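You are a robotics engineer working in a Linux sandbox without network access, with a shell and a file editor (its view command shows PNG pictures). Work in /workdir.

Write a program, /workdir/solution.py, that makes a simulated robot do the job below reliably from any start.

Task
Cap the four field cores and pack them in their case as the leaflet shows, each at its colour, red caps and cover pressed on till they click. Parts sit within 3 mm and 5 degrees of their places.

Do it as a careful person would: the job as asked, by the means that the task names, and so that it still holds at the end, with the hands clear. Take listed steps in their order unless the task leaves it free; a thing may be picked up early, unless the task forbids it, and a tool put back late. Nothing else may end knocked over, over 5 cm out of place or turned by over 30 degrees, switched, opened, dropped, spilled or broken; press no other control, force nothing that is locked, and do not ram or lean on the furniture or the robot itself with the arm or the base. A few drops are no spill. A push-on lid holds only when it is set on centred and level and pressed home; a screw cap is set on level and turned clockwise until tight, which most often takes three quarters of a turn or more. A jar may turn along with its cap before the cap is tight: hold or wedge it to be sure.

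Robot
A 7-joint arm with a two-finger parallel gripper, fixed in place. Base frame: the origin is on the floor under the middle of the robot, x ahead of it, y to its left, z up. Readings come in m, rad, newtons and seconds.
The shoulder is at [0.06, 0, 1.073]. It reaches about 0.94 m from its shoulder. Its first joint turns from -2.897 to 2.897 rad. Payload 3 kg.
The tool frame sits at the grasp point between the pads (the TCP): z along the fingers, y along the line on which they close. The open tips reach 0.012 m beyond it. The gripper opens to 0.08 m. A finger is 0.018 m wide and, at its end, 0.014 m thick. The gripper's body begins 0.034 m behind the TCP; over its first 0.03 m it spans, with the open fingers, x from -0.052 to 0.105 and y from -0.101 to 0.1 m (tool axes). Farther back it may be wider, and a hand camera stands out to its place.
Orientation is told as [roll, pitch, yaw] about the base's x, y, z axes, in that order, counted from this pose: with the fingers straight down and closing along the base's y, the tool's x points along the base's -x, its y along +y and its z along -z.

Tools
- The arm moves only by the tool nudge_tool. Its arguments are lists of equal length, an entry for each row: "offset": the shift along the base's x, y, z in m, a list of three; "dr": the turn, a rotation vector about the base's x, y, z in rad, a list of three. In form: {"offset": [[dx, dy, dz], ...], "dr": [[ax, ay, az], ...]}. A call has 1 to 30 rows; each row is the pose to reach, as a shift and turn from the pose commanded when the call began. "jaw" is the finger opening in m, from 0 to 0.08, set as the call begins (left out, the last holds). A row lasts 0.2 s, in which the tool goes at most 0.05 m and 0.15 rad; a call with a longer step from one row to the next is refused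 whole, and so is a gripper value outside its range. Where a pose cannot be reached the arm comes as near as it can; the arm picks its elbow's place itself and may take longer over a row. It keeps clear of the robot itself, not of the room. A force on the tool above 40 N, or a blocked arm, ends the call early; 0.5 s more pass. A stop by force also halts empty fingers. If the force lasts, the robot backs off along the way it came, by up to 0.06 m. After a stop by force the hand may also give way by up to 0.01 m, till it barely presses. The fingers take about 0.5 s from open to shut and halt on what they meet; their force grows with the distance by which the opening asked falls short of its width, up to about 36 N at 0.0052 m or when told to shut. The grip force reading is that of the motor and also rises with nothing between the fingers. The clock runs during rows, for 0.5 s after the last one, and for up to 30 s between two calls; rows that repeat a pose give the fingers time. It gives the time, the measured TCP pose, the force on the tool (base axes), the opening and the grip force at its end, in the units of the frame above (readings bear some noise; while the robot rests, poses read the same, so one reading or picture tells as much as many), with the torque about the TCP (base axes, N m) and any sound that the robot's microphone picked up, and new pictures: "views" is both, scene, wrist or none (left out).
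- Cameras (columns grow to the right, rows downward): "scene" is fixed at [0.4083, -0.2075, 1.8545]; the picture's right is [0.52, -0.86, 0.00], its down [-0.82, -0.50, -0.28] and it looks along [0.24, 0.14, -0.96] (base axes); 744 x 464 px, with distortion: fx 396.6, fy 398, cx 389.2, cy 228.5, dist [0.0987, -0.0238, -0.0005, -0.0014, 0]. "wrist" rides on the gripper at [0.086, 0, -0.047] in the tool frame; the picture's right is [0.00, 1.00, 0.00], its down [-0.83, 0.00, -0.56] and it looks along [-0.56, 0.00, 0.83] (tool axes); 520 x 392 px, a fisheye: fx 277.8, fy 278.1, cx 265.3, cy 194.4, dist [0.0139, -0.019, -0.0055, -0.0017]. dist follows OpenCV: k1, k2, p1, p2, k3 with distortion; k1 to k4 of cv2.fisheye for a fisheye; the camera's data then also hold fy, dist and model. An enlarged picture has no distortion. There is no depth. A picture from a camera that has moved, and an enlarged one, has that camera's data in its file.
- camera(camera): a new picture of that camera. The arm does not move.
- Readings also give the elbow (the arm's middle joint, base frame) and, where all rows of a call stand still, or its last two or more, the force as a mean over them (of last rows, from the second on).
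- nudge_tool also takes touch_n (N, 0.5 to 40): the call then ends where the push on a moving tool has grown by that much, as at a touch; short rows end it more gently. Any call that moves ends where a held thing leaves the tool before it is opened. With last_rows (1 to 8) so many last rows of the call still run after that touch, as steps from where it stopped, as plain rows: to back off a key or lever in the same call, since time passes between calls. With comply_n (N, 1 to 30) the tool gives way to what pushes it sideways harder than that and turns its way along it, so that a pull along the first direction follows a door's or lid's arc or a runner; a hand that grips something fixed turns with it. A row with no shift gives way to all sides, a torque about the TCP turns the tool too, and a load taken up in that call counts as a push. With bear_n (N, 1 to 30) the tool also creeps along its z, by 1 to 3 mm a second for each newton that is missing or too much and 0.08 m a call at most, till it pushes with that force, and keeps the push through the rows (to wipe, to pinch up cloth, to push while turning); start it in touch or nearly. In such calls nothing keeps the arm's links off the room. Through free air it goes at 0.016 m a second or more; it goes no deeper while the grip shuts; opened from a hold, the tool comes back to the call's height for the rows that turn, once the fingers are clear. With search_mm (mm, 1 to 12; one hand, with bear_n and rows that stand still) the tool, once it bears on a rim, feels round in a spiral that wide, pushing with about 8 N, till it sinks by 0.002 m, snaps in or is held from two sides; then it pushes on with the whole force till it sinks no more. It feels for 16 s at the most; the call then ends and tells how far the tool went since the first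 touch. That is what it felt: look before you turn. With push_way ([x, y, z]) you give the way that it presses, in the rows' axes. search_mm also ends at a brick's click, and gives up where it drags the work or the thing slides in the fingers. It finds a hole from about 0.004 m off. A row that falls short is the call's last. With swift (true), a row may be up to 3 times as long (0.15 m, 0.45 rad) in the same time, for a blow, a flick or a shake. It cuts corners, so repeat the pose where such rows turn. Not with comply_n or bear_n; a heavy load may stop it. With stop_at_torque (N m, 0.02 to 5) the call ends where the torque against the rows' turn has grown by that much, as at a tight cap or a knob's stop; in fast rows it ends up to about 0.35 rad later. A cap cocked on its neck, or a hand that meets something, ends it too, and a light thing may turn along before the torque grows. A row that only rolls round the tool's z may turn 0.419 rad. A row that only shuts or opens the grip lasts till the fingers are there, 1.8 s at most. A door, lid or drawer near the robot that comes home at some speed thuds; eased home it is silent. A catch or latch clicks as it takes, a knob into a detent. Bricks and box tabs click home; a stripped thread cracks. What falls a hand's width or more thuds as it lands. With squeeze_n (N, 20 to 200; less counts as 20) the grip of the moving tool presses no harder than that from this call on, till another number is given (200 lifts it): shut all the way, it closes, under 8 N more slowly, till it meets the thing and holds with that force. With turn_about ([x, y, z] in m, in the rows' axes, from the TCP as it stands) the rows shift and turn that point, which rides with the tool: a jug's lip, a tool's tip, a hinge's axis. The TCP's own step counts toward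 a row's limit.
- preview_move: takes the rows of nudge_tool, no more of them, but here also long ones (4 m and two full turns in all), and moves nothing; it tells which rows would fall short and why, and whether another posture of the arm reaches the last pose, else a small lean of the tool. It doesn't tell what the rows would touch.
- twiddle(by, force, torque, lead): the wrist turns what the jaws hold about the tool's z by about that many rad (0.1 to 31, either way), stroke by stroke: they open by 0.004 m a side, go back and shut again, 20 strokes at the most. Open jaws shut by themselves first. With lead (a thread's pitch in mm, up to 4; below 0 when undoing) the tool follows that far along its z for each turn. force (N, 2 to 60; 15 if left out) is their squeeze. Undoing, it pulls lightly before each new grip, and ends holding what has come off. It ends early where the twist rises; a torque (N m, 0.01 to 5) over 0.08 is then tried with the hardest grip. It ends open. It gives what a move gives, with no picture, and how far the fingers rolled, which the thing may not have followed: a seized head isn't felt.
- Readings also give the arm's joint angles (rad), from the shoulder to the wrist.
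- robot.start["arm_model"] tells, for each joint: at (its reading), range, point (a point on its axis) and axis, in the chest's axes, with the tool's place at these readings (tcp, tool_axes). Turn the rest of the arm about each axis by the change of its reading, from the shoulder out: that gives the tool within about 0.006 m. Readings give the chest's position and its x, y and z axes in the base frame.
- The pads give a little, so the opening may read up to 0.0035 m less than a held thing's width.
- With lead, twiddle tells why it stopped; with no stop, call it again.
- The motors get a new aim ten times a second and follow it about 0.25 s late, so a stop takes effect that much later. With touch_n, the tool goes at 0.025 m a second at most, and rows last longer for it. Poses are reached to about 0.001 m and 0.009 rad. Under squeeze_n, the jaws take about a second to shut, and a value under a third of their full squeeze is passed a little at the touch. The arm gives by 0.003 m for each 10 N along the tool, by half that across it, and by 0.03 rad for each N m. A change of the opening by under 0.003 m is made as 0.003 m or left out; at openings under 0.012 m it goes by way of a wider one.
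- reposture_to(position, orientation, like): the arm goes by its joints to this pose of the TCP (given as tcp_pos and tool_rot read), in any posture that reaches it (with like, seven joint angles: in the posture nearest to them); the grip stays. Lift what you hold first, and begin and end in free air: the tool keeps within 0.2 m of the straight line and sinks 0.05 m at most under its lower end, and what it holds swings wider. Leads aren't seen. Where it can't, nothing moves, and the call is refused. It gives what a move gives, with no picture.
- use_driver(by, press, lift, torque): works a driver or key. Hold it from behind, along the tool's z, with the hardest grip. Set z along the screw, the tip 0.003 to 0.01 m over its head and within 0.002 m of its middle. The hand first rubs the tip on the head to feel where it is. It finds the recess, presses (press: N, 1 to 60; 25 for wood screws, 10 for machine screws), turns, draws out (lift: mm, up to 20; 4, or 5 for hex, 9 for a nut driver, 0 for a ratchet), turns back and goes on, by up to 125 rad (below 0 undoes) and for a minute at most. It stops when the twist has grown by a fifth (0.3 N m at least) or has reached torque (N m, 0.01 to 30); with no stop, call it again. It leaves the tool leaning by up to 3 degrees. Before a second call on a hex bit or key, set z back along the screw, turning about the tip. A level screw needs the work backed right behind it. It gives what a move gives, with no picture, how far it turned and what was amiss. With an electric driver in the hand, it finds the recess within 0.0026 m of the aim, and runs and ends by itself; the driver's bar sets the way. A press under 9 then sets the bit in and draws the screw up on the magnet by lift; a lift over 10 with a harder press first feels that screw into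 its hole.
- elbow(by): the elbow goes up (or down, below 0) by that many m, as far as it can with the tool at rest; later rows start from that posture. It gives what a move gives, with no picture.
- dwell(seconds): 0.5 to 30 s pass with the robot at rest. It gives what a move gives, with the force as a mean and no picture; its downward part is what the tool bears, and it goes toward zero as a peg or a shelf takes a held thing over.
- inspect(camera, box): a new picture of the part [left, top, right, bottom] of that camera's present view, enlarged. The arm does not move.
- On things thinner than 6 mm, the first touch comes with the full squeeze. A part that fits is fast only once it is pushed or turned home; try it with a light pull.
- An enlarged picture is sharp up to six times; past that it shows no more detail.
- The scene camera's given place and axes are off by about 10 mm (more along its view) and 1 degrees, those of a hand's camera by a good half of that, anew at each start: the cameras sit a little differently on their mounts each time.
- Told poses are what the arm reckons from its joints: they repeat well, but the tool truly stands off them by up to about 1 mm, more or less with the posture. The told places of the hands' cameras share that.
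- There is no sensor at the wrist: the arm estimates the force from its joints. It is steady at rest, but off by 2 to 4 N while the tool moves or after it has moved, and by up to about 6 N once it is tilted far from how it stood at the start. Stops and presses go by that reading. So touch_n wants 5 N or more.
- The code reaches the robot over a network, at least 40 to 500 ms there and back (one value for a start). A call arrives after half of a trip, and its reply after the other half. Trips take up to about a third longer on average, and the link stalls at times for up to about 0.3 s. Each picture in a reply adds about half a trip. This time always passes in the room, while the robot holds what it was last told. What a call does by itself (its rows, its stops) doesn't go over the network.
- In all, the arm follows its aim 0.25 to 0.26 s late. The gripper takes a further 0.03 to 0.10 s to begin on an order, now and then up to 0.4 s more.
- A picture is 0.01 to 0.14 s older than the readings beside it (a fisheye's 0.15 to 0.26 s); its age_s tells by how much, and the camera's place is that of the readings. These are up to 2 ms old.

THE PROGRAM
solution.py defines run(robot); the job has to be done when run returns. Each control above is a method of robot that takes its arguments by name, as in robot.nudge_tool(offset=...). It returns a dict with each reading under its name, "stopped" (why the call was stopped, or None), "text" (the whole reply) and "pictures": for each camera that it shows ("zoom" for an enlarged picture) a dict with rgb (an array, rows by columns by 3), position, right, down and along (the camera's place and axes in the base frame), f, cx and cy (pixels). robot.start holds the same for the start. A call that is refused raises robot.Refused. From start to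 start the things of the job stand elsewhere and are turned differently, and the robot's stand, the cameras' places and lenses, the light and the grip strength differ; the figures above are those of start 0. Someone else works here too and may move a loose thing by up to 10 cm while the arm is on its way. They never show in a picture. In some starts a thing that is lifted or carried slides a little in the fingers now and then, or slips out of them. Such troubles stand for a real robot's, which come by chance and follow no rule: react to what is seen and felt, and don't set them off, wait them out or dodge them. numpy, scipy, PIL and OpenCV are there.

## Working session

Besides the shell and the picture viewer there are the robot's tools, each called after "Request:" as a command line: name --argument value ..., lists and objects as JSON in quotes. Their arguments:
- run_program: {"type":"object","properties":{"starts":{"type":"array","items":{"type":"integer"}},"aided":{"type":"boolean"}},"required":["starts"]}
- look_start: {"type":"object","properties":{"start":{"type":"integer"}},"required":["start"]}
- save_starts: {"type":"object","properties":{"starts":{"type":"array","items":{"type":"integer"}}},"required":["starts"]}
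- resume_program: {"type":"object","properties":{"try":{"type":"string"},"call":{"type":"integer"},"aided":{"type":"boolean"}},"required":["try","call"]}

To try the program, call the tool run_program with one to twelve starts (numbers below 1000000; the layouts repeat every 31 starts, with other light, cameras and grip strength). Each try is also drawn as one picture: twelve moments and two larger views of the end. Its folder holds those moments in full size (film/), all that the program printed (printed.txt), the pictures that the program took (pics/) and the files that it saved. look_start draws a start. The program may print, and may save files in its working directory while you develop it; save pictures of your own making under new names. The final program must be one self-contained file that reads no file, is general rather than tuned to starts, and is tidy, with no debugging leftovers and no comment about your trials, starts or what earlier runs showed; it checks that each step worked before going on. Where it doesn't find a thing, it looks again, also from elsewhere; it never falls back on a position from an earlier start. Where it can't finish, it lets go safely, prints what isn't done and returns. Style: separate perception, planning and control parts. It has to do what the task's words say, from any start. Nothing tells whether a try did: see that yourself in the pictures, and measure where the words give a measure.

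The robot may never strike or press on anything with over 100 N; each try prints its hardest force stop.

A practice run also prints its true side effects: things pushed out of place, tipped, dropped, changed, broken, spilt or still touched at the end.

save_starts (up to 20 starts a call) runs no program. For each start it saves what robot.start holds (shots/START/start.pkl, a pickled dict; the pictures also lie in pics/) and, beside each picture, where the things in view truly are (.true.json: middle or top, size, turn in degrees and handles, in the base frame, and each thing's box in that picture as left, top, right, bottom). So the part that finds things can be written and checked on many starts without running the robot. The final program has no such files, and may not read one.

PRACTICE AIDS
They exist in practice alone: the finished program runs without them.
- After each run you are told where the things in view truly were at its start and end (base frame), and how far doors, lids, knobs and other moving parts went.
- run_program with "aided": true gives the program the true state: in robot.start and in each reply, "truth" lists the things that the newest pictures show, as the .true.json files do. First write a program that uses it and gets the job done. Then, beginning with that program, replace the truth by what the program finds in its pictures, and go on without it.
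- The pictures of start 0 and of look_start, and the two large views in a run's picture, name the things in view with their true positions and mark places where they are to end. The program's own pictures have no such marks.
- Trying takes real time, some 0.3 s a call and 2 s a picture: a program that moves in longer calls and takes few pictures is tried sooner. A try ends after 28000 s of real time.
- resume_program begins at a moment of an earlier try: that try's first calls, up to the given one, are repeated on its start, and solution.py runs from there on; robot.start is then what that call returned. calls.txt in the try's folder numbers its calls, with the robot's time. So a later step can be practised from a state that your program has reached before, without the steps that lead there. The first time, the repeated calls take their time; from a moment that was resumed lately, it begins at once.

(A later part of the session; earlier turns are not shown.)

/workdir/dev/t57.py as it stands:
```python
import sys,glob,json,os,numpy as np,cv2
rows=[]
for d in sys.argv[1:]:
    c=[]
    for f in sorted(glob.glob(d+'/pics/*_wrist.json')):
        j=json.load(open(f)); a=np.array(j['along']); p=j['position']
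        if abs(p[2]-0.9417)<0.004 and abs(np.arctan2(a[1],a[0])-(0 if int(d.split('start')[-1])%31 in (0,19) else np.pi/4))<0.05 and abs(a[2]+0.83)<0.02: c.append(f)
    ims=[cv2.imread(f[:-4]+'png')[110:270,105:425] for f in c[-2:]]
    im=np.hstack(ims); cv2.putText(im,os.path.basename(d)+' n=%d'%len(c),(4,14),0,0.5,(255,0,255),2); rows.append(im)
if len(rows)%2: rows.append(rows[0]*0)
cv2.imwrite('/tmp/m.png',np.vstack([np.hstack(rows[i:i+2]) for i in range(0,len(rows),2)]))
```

View /tmp/m46.png

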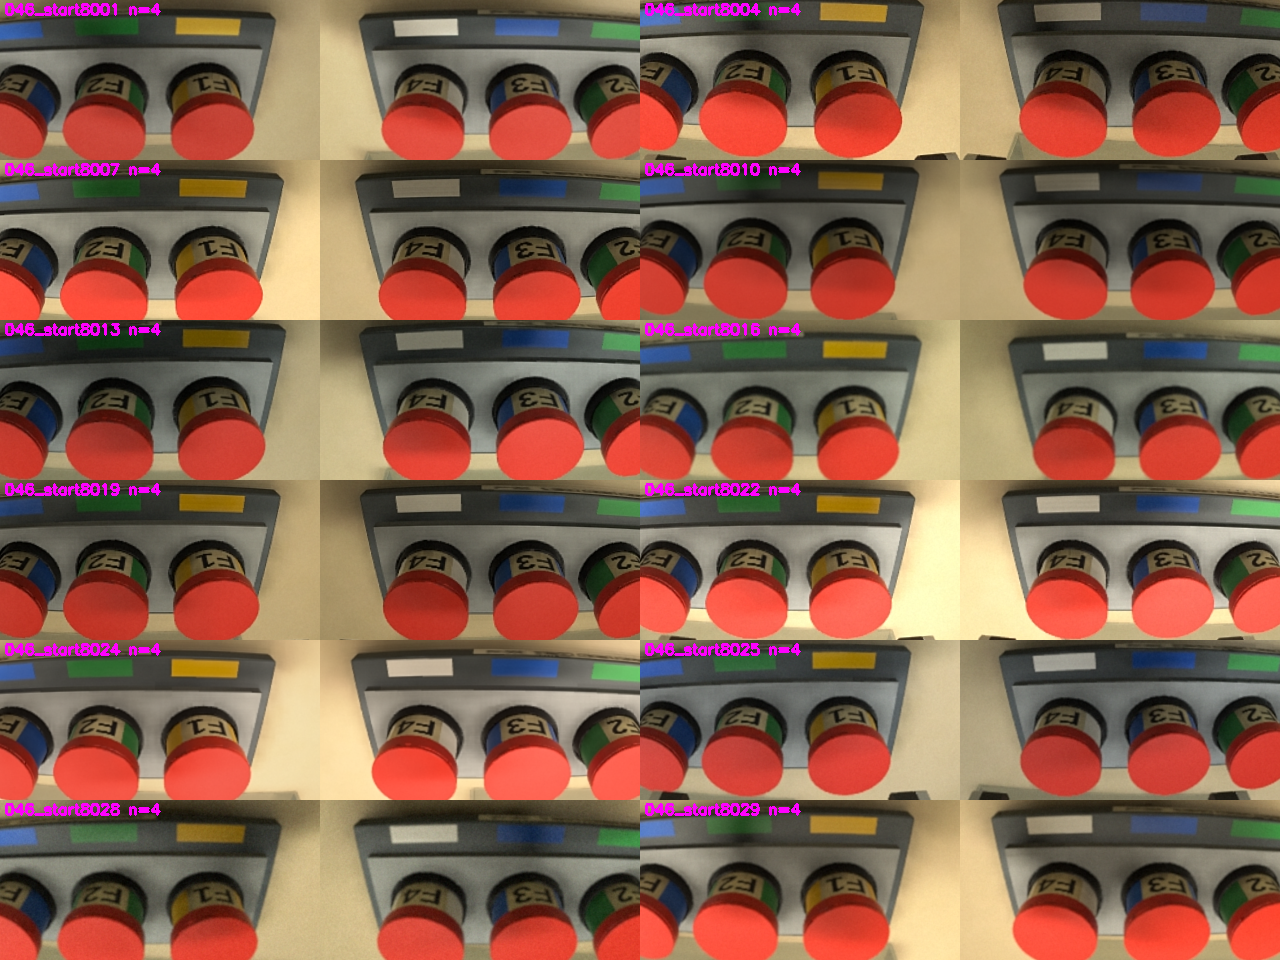

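Request:
run_program --starts '[20001,20004,20006,20008,20011,20013,20016,20018,20021,20024,20027,20030]'

```text
start 20001: the program ran to its end; ended at 762 s after 375 calls; force stops 0; side effects: none; picture: runs/047_start20001/film.png
truly, at the start (base frame, m): foot cap middle [0.279, 0.664, 0.748], turned -30.0 degrees; field core middle [0.112, 0.651, 0.765], turned 43.0 degrees; foot cap middle [0.198, 0.705, 0.748], turned 44.0 degrees; field core middle [0.537, 0.214, 0.765], turned -18.0 degrees; foot cap middle [0.434, 0.712, 0.748], turned -4.0 degrees; field core middle [0.639, 0.143, 0.765], turned 139.0 degrees; foot cap middle [0.26, 0.8, 0.748], turned 40.0 degrees; field core middle [0.198, 0.561, 0.765], turned 44.0 degrees; top cap middle [0.622, 0.263, 0.746], turned 52.0 degrees; top cap middle [0.735, 0.081, 0.746], turned 142.0 degrees; top cap middle [0.732, 0.28, 0.746], turned -177.0 degrees; top cap middle [0.878, 0.317, 0.746], turned -139.0 degrees; case cover middle [0.597, 0.524, 0.786], turned -50.0 degrees; core case middle [0.473, 0.445, 0.752], turned -45.0 degrees
truly, at the end (base frame, m): foot cap middle [0.505, 0.423, 0.764], turned -23.0 degrees; field core middle [0.397, 0.53, 0.784], turned -45.0 degrees; foot cap middle [0.559, 0.369, 0.764], turned -32.0 degrees; field core middle [0.451, 0.477, 0.784], turned -45.0 degrees; foot cap middle [0.451, 0.477, 0.764], turned 139.0 degrees; field core middle [0.505, 0.423, 0.784], turned -45.0 degrees; foot cap middle [0.397, 0.53, 0.764], turned 92.0 degrees; top cap middle [0.559, 0.369, 0.806], turned 97.0 degrees; top cap middle [0.505, 0.423, 0.806], turned 142.0 degrees; top cap middle [0.451, 0.477, 0.806], turned -177.0 degrees; top cap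 middle [0.397, 0.53, 0.806], turned 154.0 degrees; case cover middle [0.478, 0.449, 0.803], turned -45.0 degrees; core case middle [0.473, 0.445, 0.752], turned -45.0 degrees; leaflet middle [0.736, 0.705, 0.873], turned -37.0 degrees
Trying again: a foot cap has moved.
The case is packed.

start 20004: the program ran to its end; ended at 709 s after 388 calls; force stops 0; side effects: none; picture: runs/047_start20004/film.png
truly, at the start (base frame, m): foot cap middle [0.339, 0.481, 0.748], turned -45.0 degrees; field core middle [0.198, 0.509, 0.765], turned 43.0 degrees; foot cap middle [0.247, 0.575, 0.748], turned -50.0 degrees; field core middle [0.581, 0.076, 0.765], turned -107.0 degrees; foot cap middle [0.377, 0.559, 0.748], turned -51.0 degrees; field core middle [0.691, -0.046, 0.765], turned -157.0 degrees; foot cap middle [0.435, 0.644, 0.748], turned 123.0 degrees; field core middle [0.302, 0.37, 0.765], turned -36.0 degrees; top cap middle [0.655, 0.165, 0.746], turned 28.0 degrees; top cap middle [0.876, 0.053, 0.746], turned 16.0 degrees; top cap middle [0.759, 0.284, 0.746], turned 74.0 degrees; top cap middle [0.742, 0.067, 0.746], turned 32.0 degrees; case cover middle [0.6, 0.458, 0.786], turned -47.0 degrees; core case middle [0.508, 0.339, 0.752], turned -45.0 degrees
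truly, at the end (base frame, m): foot cap middle [0.593, 0.262, 0.764], turned -14.0 degrees; field core middle [0.431, 0.425, 0.784], turned -44.0 degrees; foot cap middle [0.539, 0.317, 0.764], turned -13.0 degrees; field core middle [0.486, 0.371, 0.784], turned -46.0 degrees; foot cap middle [0.486, 0.37, 0.764], turned -44.0 degrees; field core middle [0.539, 0.317, 0.784], turned -44.0 degrees; foot cap middle [0.432, 0.425, 0.764], turned -87.0 degrees; top cap middle [0.593, 0.263, 0.806], turned 172.0 degrees; top cap middle [0.431, 0.425, 0.806], turned -31.0 degrees; top cap middle [0.486, 0.371, 0.806], turned 74.0 degrees; top cap middle [0.539, 0.317, 0.806], turned 32.0 degrees; case cover middle [0.513, 0.343, 0.803], turned -45.0 degrees; core case middle [0.509, 0.339, 0.752], turned -45.0 degrees; leaflet middle [0.78, 0.581, 0.873], turned -43.0 degrees
Trying again: a core has moved.
The case is packed.

start 20006: the program ran to its end; ended at 650 s after 370 calls; force stops 0; side effects: none; picture: runs/047_start20006/film.png
truly, at the start (base frame, m): foot cap middle [0.407, 0.499, 0.748], turned -43.0 degrees; field core middle [0.222, 0.455, 0.765], turned 84.0 degrees; foot cap middle [0.292, 0.611, 0.748], turned -70.0 degrees; field core middle [0.605, 0.113, 0.765], turned -39.0 degrees; foot cap middle [0.526, 0.609, 0.748], turned 110.0 degrees; field core middle [0.687, 0.022, 0.765], turned -51.0 degrees; foot cap middle [0.45, 0.68, 0.748], turned -35.0 degrees; field core middle [0.411, 0.318, 0.765], turned -26.0 degrees; top cap middle [0.719, 0.149, 0.746], turned 171.0 degrees; top cap middle [0.837, 0.042, 0.746], turned -163.0 degrees; top cap middle [0.83, 0.211, 0.746], turned 55.0 degrees; top cap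 middle [0.925, 0.144, 0.746], turned -46.0 degrees; case cover middle [0.668, 0.441, 0.786], turned -45.0 degrees
truly, at the end (base frame, m): foot cap middle [0.556, 0.371, 0.764], turned -54.0 degrees; field core middle [0.503, 0.425, 0.784], turned -45.0 degrees; foot cap middle [0.664, 0.263, 0.764], turned -100.0 degrees; field core middle [0.556, 0.371, 0.784], turned -45.0 degrees; foot cap middle [0.611, 0.317, 0.764], turned -69.0 degrees; field core middle [0.611, 0.318, 0.784], turned -45.0 degrees; foot cap middle [0.502, 0.425, 0.764], turned -27.0 degrees; field core middle [0.665, 0.263, 0.784], turned -46.0 degrees; top cap middle [0.665, 0.263, 0.806], turned -145.0 degrees; top cap middle [0.611, 0.318, 0.806], turned -163.0 degrees; top cap middle [0.556, 0.371, 0.806], turned 48.0 degrees; top cap middle [0.503, 0.425, 0.806], turned -101.0 degrees; case cover middle [0.583, 0.343, 0.803], turned -45.0 degrees; core case middle [0.579, 0.339, 0.752], turned -45.0 degrees; leaflet middle [0.798, 0.596, 0.873], turned -53.0 degrees
Trying again: a foot cap has moved.
The case is packed.

start 20008: the program ran to its end; ended at 779 s after 363 calls; force stops 0; side effects: none; picture: runs/047_start20008/film.png
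truly, at the start (base frame, m): foot cap middle [0.281, 0.528, 0.748], turned -56.0 degrees; field core middle [0.149, 0.519, 0.765], turned 67.0 degrees; foot cap middle [0.189, 0.615, 0.748], turned -22.0 degrees; field core middle [0.507, 0.177, 0.765], turned -176.0 degrees; foot cap middle [0.429, 0.648, 0.748], turned -45.0 degrees; field core middle [0.584, 0.088, 0.765], turned -104.0 degrees; foot cap middle [0.365, 0.73, 0.748], turned -81.0 degrees; field core middle [0.288, 0.392, 0.765], turned 163.0 degrees; top cap middle [0.641, 0.177, 0.746], turned 45.0 degrees; top cap middle [0.74, 0.031, 0.746], turned 70.0 degrees; top cap middle [0.717, 0.254, 0.746], turned 162.0 degrees; top cap middle [0.873, 0.258, 0.746], turned -177.0 degrees; case cover middle [0.597, 0.466, 0.786], turned -48.0 degrees; core case middle [0.473, 0.374, 0.752], turned -45.0 degrees
truly, at the end (base frame, m): foot cap middle [0.558, 0.298, 0.764], turned -55.0 degrees; field core middle [0.397, 0.46, 0.784], turned -44.0 degrees; foot cap middle [0.504, 0.352, 0.764], turned 1.0 degrees; field core middle [0.451, 0.405, 0.784], turned -45.0 degrees; foot cap middle [0.451, 0.405, 0.764], turned 105.0 degrees; field core middle [0.505, 0.352, 0.784], turned -45.0 degrees; foot cap middle [0.397, 0.46, 0.764], turned -80.0 degrees; top cap middle [0.558, 0.299, 0.806], turned 113.0 degrees; top cap middle [0.505, 0.352, 0.806], turned 70.0 degrees; top cap middle [0.451, 0.405, 0.806], turned 163.0 degrees; top cap middle [0.397, 0.46, 0.806], turned 139.0 degrees; case cover middle [0.478, 0.378, 0.803], turned -45.0 degrees; core case middle [0.473, 0.374, 0.752], turned -45.0 degrees; leaflet middle [0.708, 0.645, 0.873], turned -41.0 degrees
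Trying again: a foot cap slipped out of the fingers.
Trying again: a red cap slipped out of the fingers.
The case is packed.

start 20011: the program ran to its end; ended at 659 s after 361 calls; force stops 0; side effects: none; picture: runs/047_start20011/film.png
truly, at the start (base frame, m): foot cap middle [0.347, 0.615, 0.748], turned -48.0 degrees; field core middle [0.143, 0.562, 0.765], turned -46.0 degrees; foot cap middle [0.22, 0.623, 0.748], turned 120.0 degrees; field core middle [0.484, 0.228, 0.765], turned 172.0 degrees; foot cap middle [0.417, 0.674, 0.748], turned 127.0 degrees; field core middle [0.674, 0.032, 0.765], turned 118.0 degrees; foot cap middle [0.369, 0.78, 0.748], turned 59.0 degrees; field core middle [0.364, 0.389, 0.765], turned -102.0 degrees; top cap middle [0.655, 0.244, 0.746], turned -69.0 degrees; top cap middle [0.782, 0.12, 0.746], turned 103.0 degrees; top cap middle [0.804, 0.36, 0.746], turned 84.0 degrees; top cap middle [0.722, 0.187, 0.746], turned -53.0 degrees; case cover middle [0.622, 0.518, 0.786], turned -47.0 degrees; core case middle [0.508, 0.409, 0.752], turned -45.0 degrees
truly, at the end (base frame, m): foot cap middle [0.54, 0.388, 0.764], turned -85.0 degrees; field core middle [0.433, 0.495, 0.784], turned -45.0 degrees; foot cap middle [0.594, 0.334, 0.764], turned -97.0 degrees; field core middle [0.486, 0.442, 0.784], turned -45.0 degrees; foot cap middle [0.486, 0.442, 0.764], turned 158.0 degrees; field core middle [0.541, 0.388, 0.784], turned -46.0 degrees; foot cap middle [0.433, 0.495, 0.764], turned 127.0 degrees; top cap middle [0.594, 0.335, 0.806], turned -47.0 degrees; top cap middle [0.486, 0.442, 0.806], turned 103.0 degrees; top cap middle [0.433, 0.495, 0.806], turned 55.0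 degrees; top cap middle [0.541, 0.388, 0.806], turned -46.0 degrees; case cover middle [0.513, 0.414, 0.803], turned -45.0 degrees; core case middle [0.509, 0.41, 0.752], turned -45.0 degrees; leaflet middle [0.75, 0.647, 0.873], turned -44.0 degrees
The case is packed.

start 20013: the program ran to its end; ended at 681 s after 353 calls; force stops 0; side effects: none; picture: runs/047_start20013/film.png
truly, at the start (base frame, m): foot cap middle [0.131, 0.498, 0.748], turned 53.0 degrees; field core middle [0.0, 0.637, 0.765], turned -19.0 degrees; foot cap middle [0.154, 0.624, 0.748], turned 22.0 degrees; field core middle [0.454, 0.199, 0.765], turned 136.0 degrees; foot cap middle [0.336, 0.681, 0.748], turned 47.0 degrees; field core middle [0.481, 0.113, 0.765], turned 29.0 degrees; foot cap middle [0.311, 0.786, 0.748], turned 35.0 degrees; field core middle [0.201, 0.422, 0.765], turned 139.0 degrees; top cap middle [0.551, 0.208, 0.746], turned -141.0 degrees; top cap middle [0.585, 0.098, 0.746], turned 134.0 degrees; top cap middle [0.602, 0.308, 0.746], turned -46.0 degrees; top cap middle [0.693, 0.247, 0.746], turned -168.0 degrees; case cover middle [0.486, 0.514, 0.786], turned -46.0 degrees
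truly, at the end (base frame, m): foot cap middle [0.398, 0.387, 0.764], turned 54.0 degrees; field core middle [0.291, 0.495, 0.784], turned -45.0 degrees; field core middle [0.343, 0.441, 0.784], turned -45.0 degrees; foot cap middle [0.344, 0.441, 0.764], turned -155.0 degrees; field core middle [0.399, 0.387, 0.784], turned -46.0 degrees; foot cap middle [0.291, 0.495, 0.764], turned 95.0 degrees; top cap middle [0.452, 0.334, 0.806], turned -52.0 degrees; top cap middle [0.399, 0.387, 0.806], turned 134.0 degrees; top cap middle [0.343, 0.441, 0.806], turned 8.0 degrees; top cap middle [0.291, 0.495, 0.806], turned -162.0 degrees; case cover middle [0.371, 0.414, 0.803], turned -45.0 degrees; core case middle [0.367, 0.41, 0.752], turned -45.0 degrees; leaflet middle [0.675, 0.611, 0.873], turned -52.0 degrees
Trying again: a foot cap has moved.
The case is packed.

start 20016: the program ran to its end; ended at 637 s after 334 calls; force stops 0; side effects: none; picture: runs/047_start20016/film.png
truly, at the start (base frame, m): foot cap middle [0.251, 0.498, 0.748], turned -35.0 degrees; field core middle [0.059, 0.501, 0.765], turned 12.0 degrees; foot cap middle [0.146, 0.571, 0.748], turned 27.0 degrees; field core middle [0.499, 0.105, 0.765], turned -174.0 degrees; foot cap middle [0.354, 0.602, 0.748], turned -25.0 degrees; field core middle [0.627, -0.027, 0.765], turned 132.0 degrees; foot cap middle [0.292, 0.698, 0.748], turned -28.0 degrees; field core middle [0.179, 0.442, 0.765], turned -133.0 degrees; top cap middle [0.577, 0.148, 0.746], turned 50.0 degrees; top cap middle [0.654, 0.097, 0.746], turned 19.0 degrees; top cap middle [0.715, 0.279, 0.746], turned 18.0 degrees; top cap middle [0.821, 0.222, 0.746], turned 179.0 degrees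; case cover middle [0.542, 0.45, 0.786], turned -42.0 degrees; core case middle [0.438, 0.339, 0.752], turned -45.0 degrees
truly, at the end (base frame, m): foot cap middle [0.523, 0.263, 0.764], turned -73.0 degrees; field core middle [0.362, 0.425, 0.784], turned -45.0 degrees; foot cap middle [0.469, 0.316, 0.764], turned 87.0 degrees; field core middle [0.416, 0.37, 0.784], turned -45.0 degrees; foot cap middle [0.416, 0.37, 0.764], turned 118.0 degrees; field core middle [0.469, 0.316, 0.784], turned -46.0 degrees; foot cap middle [0.362, 0.425, 0.764], turned -29.0 degrees; field core middle [0.523, 0.263, 0.784], turned -45.0 degrees; top cap middle [0.523, 0.263, 0.806], turned 87.0 degrees; top cap middle [0.469, 0.316, 0.806], turned 27.0 degrees; top cap middle [0.416, 0.37, 0.806], turned 33.0 degrees; top cap middle [0.362, 0.425, 0.806], turned 170.0 degrees; case cover middle [0.442, 0.343, 0.803], turned -45.0 degrees; core case middle [0.438, 0.339, 0.752], turned -45.0 degrees; leaflet middle [0.692, 0.589, 0.873], turned -50.0 degrees
The case is packed.

start 20018: the program ran to its end; ended at 632 s after 348 calls; force stops 0; side effects: none; picture: runs/047_start20018/film.png
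truly, at the start (base frame, m): foot cap middle [0.378, 0.591, 0.748], turned -49.0 degrees; field core middle [0.274, 0.637, 0.765], turned -51.0 degrees; foot cap middle [0.204, 0.732, 0.748], turned -176.0 degrees; field core middle [0.578, 0.255, 0.765], turned -51.0 degrees; foot cap middle [0.434, 0.664, 0.748], turned -55.0 degrees; field core middle [0.65, 0.175, 0.765], turned -78.0 degrees; foot cap middle [0.345, 0.716, 0.748], turned -130.0 degrees; field core middle [0.3, 0.552, 0.765], turned -63.0 degrees; top cap middle [0.687, 0.268, 0.746], turned 67.0 degrees; top cap middle [0.771, 0.204, 0.746], turned 12.0 degrees; top cap middle [0.8, 0.324, 0.746], turned 36.0 degrees; top cap middle [0.92, 0.184, 0.746], turned -159.0 degrees; case cover middle [0.636, 0.547, 0.786], turned -48.0 degrees
truly, at the end (base frame, m): foot cap middle [0.63, 0.369, 0.764], turned -79.0 degrees; field core middle [0.469, 0.531, 0.784], turned -45.0 degrees; foot cap middle [0.576, 0.423, 0.764], turned 162.0 degrees; field core middle [0.523, 0.477, 0.784], turned -45.0 degrees; foot cap middle [0.522, 0.477, 0.764], turned -40.0 degrees; field core middle [0.576, 0.424, 0.784], turned -45.0 degrees; foot cap middle [0.468, 0.531, 0.764], turned -92.0 degrees; top cap middle [0.63, 0.369, 0.806], turned 104.0 degrees; top cap middle [0.575, 0.424, 0.806], turned 5.0 degrees; top cap middle [0.523, 0.477, 0.806], turned -10.0 degrees; top cap middle [0.469, 0.531, 0.806], turned 148.0 degrees; case cover middle [0.548, 0.45, 0.803], turned -45.0 degrees; core case middle [0.544, 0.445, 0.752], turned -45.0 degrees; leaflet middle [0.819, 0.692, 0.873], turned -47.0 degrees
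The case is packed.

start 20021: the program ran to its end; ended at 774 s after 404 calls; force stops 0; side effects: none; picture: runs/047_start20021/film.png
truly, at the start (base frame, m): foot cap middle [0.379, 0.547, 0.748], turned -82.0 degrees; field core middle [0.25, 0.573, 0.765], turned -103.0 degrees; foot cap middle [0.326, 0.653, 0.748], turned 103.0 degrees; field core middle [0.695, 0.127, 0.765], turned -30.0 degrees; foot cap middle [0.471, 0.642, 0.748], turned 73.0 degrees; field core middle [0.794, 0.048, 0.765], turned 147.0 degrees; foot cap middle [0.519, 0.741, 0.748], turned 30.0 degrees; field core middle [0.325, 0.449, 0.765], turned 31.0 degrees; top cap middle [0.613, 0.208, 0.746], turned 26.0 degrees; top cap middle [0.736, 0.232, 0.746], turned -132.0 degrees; top cap middle [0.842, 0.34, 0.746], turned 53.0 degrees; top cap middle [0.874, 0.129, 0.746], turned 153.0 degrees; case cover middle [0.683, 0.507, 0.786], turned -47.0 degrees; core case middle [0.579, 0.409, 0.752], turned -45.0 degrees
truly, at the end (base frame, m): foot cap middle [0.664, 0.334, 0.764], turned -142.0 degrees; field core middle [0.504, 0.496, 0.784], turned -46.0 degrees; foot cap middle [0.61, 0.388, 0.764], turned 65.0 degrees; field core middle [0.558, 0.441, 0.784], turned -46.0 degrees; foot cap middle [0.557, 0.441, 0.764], turned 95.0 degrees; field core middle [0.61, 0.388, 0.784], turned -45.0 degrees; foot cap middle [0.503, 0.495, 0.764], turned -54.0 degrees; field core middle [0.665, 0.334, 0.784], turned -45.0 degrees; top cap middle [0.61, 0.388, 0.806], turned 26.0 degrees; top cap middle [0.665, 0.334, 0.806], turned -75.0 degrees; top cap middle [0.504, 0.496, 0.806], turned -8.0 degrees; top cap middle [0.558, 0.442, 0.806],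 turned 108.0 degrees; case cover middle [0.584, 0.414, 0.803], turned -45.0 degrees; core case middle [0.579, 0.41, 0.752], turned -45.0 degrees; leaflet middle [0.894, 0.587, 0.873], turned -37.0 degrees
Trying again: a foot cap slipped out of the fingers.
Trying again: a red cap has moved.
The case is packed.

start 20024: the program ran to its end; ended at 869 s after 414 calls; force stops 0; side effects: none; picture: runs/047_start20024/film.png
truly, at the start (base frame, m): foot cap middle [0.361, 0.46, 0.748], turned -44.0 degrees; field core middle [0.289, 0.512, 0.765], turned -95.0 degrees; foot cap middle [0.444, 0.66, 0.748], turned 48.0 degrees; field core middle [0.61, 0.049, 0.765], turned -20.0 degrees; foot cap middle [0.441, 0.545, 0.748], turned -31.0 degrees; field core middle [0.733, -0.031, 0.765], turned -39.0 degrees; foot cap middle [0.331, 0.608, 0.748], turned -67.0 degrees; field core middle [0.341, 0.356, 0.765], turned -37.0 degrees; top cap middle [0.717, 0.098, 0.746], turned 43.0 degrees; top cap middle [0.836, -0.003, 0.746], turned -45.0 degrees; top cap middle [0.787, 0.176, 0.746], turned 41.0 degrees; top cap middle [0.916, 0.2, 0.746], turned -58.0 degrees; case cover middle [0.63, 0.423, 0.786], turned -48.0 degrees; core case middle [0.544, 0.303, 0.752], turned -45.0 degrees
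truly, at the end (base frame, m): foot cap middle [0.629, 0.227, 0.764], turned -44.0 degrees; field core middle [0.468, 0.389, 0.784], turned -45.0 degrees; foot cap middle [0.468, 0.388, 0.764], turned 48.0 degrees; field core middle [0.521, 0.334, 0.784], turned -45.0 degrees; foot cap middle [0.52, 0.334, 0.764], turned 89.0 degrees; field core middle [0.576, 0.28, 0.784], turned -46.0 degrees; foot cap middle [0.576, 0.28, 0.764], turned -45.0 degrees; field core middle [0.629, 0.227, 0.784], turned -46.0 degrees; top cap middle [0.629, 0.227, 0.806], turned 133.0 degrees; top cap middle [0.521, 0.334, 0.806], turned -45.0 degrees; top cap middle [0.576, 0.28, 0.806], turned 41.0 degrees; top cap middle [0.468, 0.389, 0.806], turned -111.0 degrees; case cover middle [0.548, 0.308, 0.803], turned -45.0 degrees; core case middle [0.544, 0.304, 0.752], turned -45.0 degrees; leaflet middle [0.774, 0.55, 0.873], turned -49.0 degrees
Trying again: a core has moved.
Trying again: a core slipped out of the fingers.
Trying again: a cover slipped out of the fingers.
The case is packed.

start 20027: the program ran to its end; ended at 654 s after 352 calls; force stops 0; side effects: none; picture: runs/047_start20027/film.png
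truly, at the start (base frame, m): foot cap middle [0.212, 0.436, 0.748], turned -151.0 degrees; field core middle [0.093, 0.512, 0.765], turned -28.0 degrees; foot cap middle [0.158, 0.588, 0.748], turned 38.0 degrees; field core middle [0.408, 0.179, 0.765], turned -111.0 degrees; foot cap middle [0.327, 0.582, 0.748], turned -128.0 degrees; field core middle [0.509, 0.098, 0.765], turned -172.0 degrees; foot cap middle [0.276, 0.702, 0.748], turned 104.0 degrees; field core middle [0.255, 0.341, 0.765], turned -95.0 degrees; top cap middle [0.577, 0.167, 0.746], turned 53.0 degrees; top cap middle [0.791, 0.081, 0.746], turned -77.0 degrees; top cap middle [0.647, 0.217, 0.746], turned 41.0 degrees; top cap middle [0.65, 0.098, 0.746], turned 121.0 degrees; case cover middle [0.55, 0.423, 0.786], turned -43.0 degrees; core case middle [0.438, 0.339, 0.752], turned -45.0 degrees
truly, at the end (base frame, m): foot cap middle [0.524, 0.262, 0.764], turned -174.0 degrees; field core middle [0.363, 0.423, 0.784], turned -45.0 degrees; foot cap middle [0.469, 0.316, 0.764], turned 75.0 degrees; field core middle [0.416, 0.369, 0.784], turned -45.0 degrees; foot cap middle [0.416, 0.369, 0.764], turned -106.0 degrees; field core middle [0.47, 0.316, 0.784], turned -46.0 degrees; foot cap middle [0.362, 0.423, 0.764], turned 111.0 degrees; field core middle [0.524, 0.262, 0.784], turned -47.0 degrees; top cap middle [0.524, 0.262, 0.806], turned -157.0 degrees; top cap middle [0.362, 0.423, 0.806], turned -75.0 degrees; top cap middle [0.416, 0.369, 0.806], turned 32.0 degrees; top cap middle [0.47, 0.316, 0.806], turned 124.0 degrees; case cover middle [0.442, 0.343, 0.803], turned -45.0 degrees; core case middle [0.438, 0.339, 0.752], turned -45.0 degrees; leaflet middle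 [0.703, 0.51, 0.873], turned -45.0 degrees
Trying again: a core slipped out of the fingers.
The case is packed.

start 20030: the program ran to its end; ended at 728 s after 342 calls; force stops 0; side effects: none; picture: runs/047_start20030/film.png
truly, at the start (base frame, m): foot cap middle [0.338, 0.417, 0.748], turned -54.0 degrees; field core middle [0.177, 0.594, 0.765], turned -36.0 degrees; foot cap middle [0.242, 0.649, 0.748], turned -32.0 degrees; field core middle [0.614, 0.182, 0.765], turned 70.0 degrees; foot cap middle [0.392, 0.625, 0.748], turned -18.0 degrees; field core middle [0.676, 0.088, 0.765], turned 99.0 degrees; foot cap middle [0.285, 0.751, 0.748], turned 133.0 degrees; field core middle [0.26, 0.496, 0.765], turned -6.0 degrees; top cap middle [0.711, 0.204, 0.746], turned 53.0 degrees; top cap middle [0.778, 0.059, 0.746], turned 20.0 degrees; top cap middle [0.72, 0.313, 0.746], turned -130.0 degrees; top cap middle [0.865, 0.212, 0.746], turned 80.0 degrees; case cover middle [0.621, 0.521, 0.786], turned -43.0 degrees; core case middle [0.508, 0.409, 0.752], turned -45.0 degrees
truly, at the end (base frame, m): foot cap middle [0.594, 0.334, 0.764], turned -107.0 degrees; field core middle [0.433, 0.495, 0.784], turned -45.0 degrees; foot cap middle [0.54, 0.388, 0.764], turned 20.0 degrees; field core middle [0.487, 0.442, 0.784], turned -45.0 degrees; foot cap middle [0.487, 0.441, 0.764], turned -10.0 degrees; field core middle [0.54, 0.388, 0.784], turned -46.0 degrees; foot cap middle [0.433, 0.494, 0.764], turned 133.0 degrees; top cap middle [0.594, 0.334, 0.806], turned 145.0 degrees; top cap middle [0.54, 0.388, 0.806], turned 20.0 degrees; top cap middle [0.487, 0.442, 0.806], turned -138.0 degrees; top cap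 middle [0.433, 0.495, 0.806], turned 28.0 degrees; case cover middle [0.513, 0.414, 0.803], turned -45.0 degrees; core case middle [0.509, 0.41, 0.752], turned -45.0 degrees; leaflet middle [0.823, 0.573, 0.873], turned -45.0 degrees
The case is packed.
```

```bash
cd /workdir && diff solution.py final.py && echo same && wc -l solution.py && cd dev && python t57.py ../runs/047_start* && ls -la /tmp/m.png
```

```text
same
2338 solution.py
-rw-r--r-- 1 agent agent 1697590 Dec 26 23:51 /tmp/m.png
```

View /tmp/m.png

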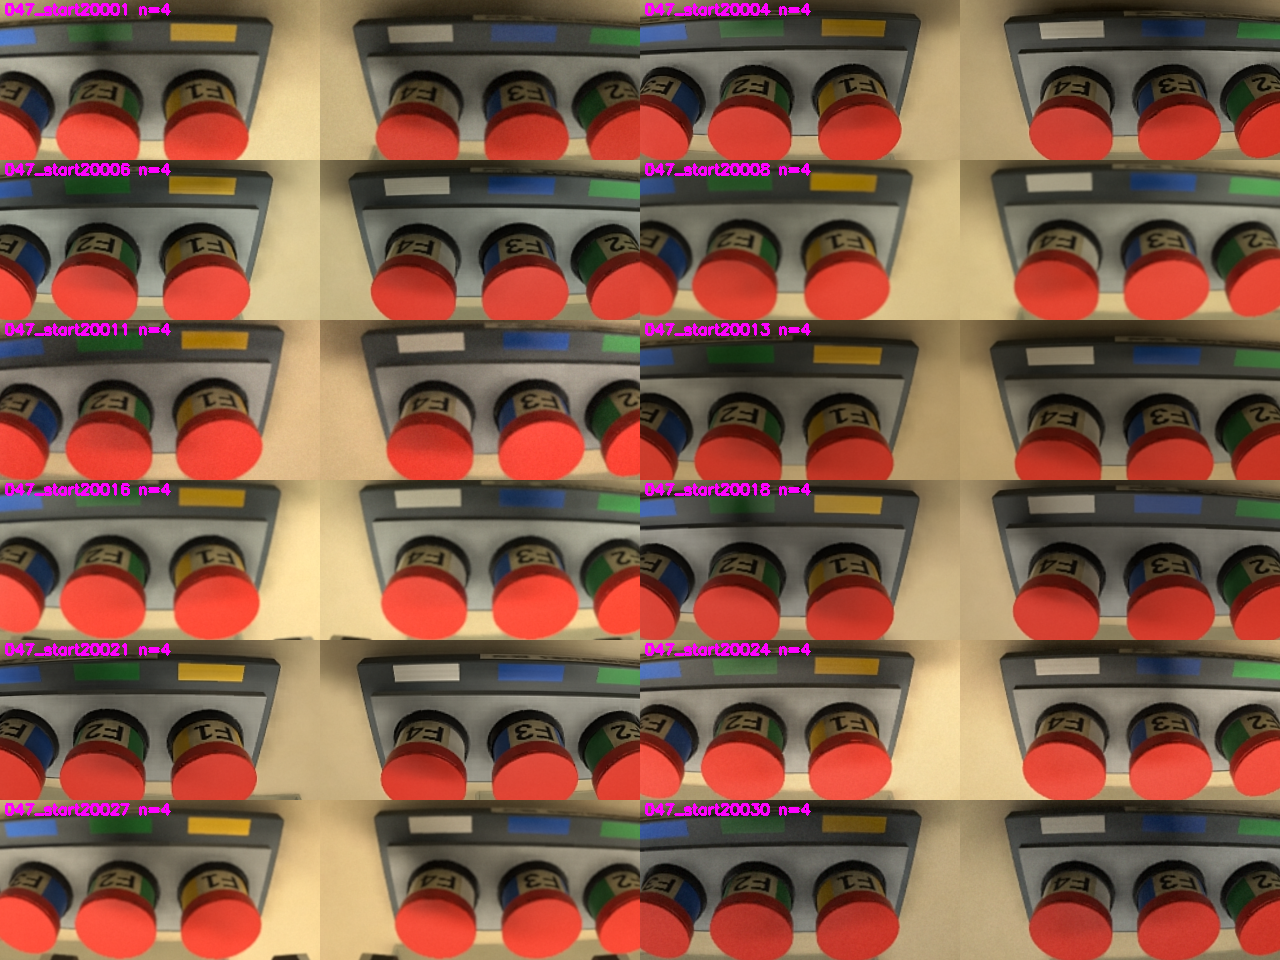

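```bash
cd /workdir && python -m py_compile solution.py && echo compiled; grep -nE "open\(|pickle|imread|imwrite|np\.load|np\.save|truth" solution.py | head; for d in runs/046_start* runs/047_start*; do echo "$d: $(tail -n 1 $d/printed.txt | cut -c1-140)"; done
```

```text
compiled
runs/046_start8001: The case is packed.
runs/046_start8004: The case is packed.
runs/046_start8007: The case is packed.
runs/046_start8010: The case is packed.
runs/046_start8013: The case is packed.
runs/046_start8016: The case is packed.
runs/046_start8019: The case is packed.
runs/046_start8022: The case is packed.
runs/046_start8024: The case is packed.
runs/046_start8025: The case is packed.
runs/046_start8028: The case is packed.
runs/046_start8029: The case is packed.
runs/047_start20001: The case is packed.
runs/047_start20004: The case is packed.
runs/047_start20006: The case is packed.
runs/047_start20008: The case is packed.
runs/047_start20011: The case is packed.
runs/047_start20013: The case is packed.
runs/047_start20016: The case is packed.
runs/047_start20018: The case is packed.
runs/047_start20021: The case is packed.
runs/047_start20024: The case is packed.
runs/047_start20027: The case is packed.
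runs/047_start20030: The case is packed.
```

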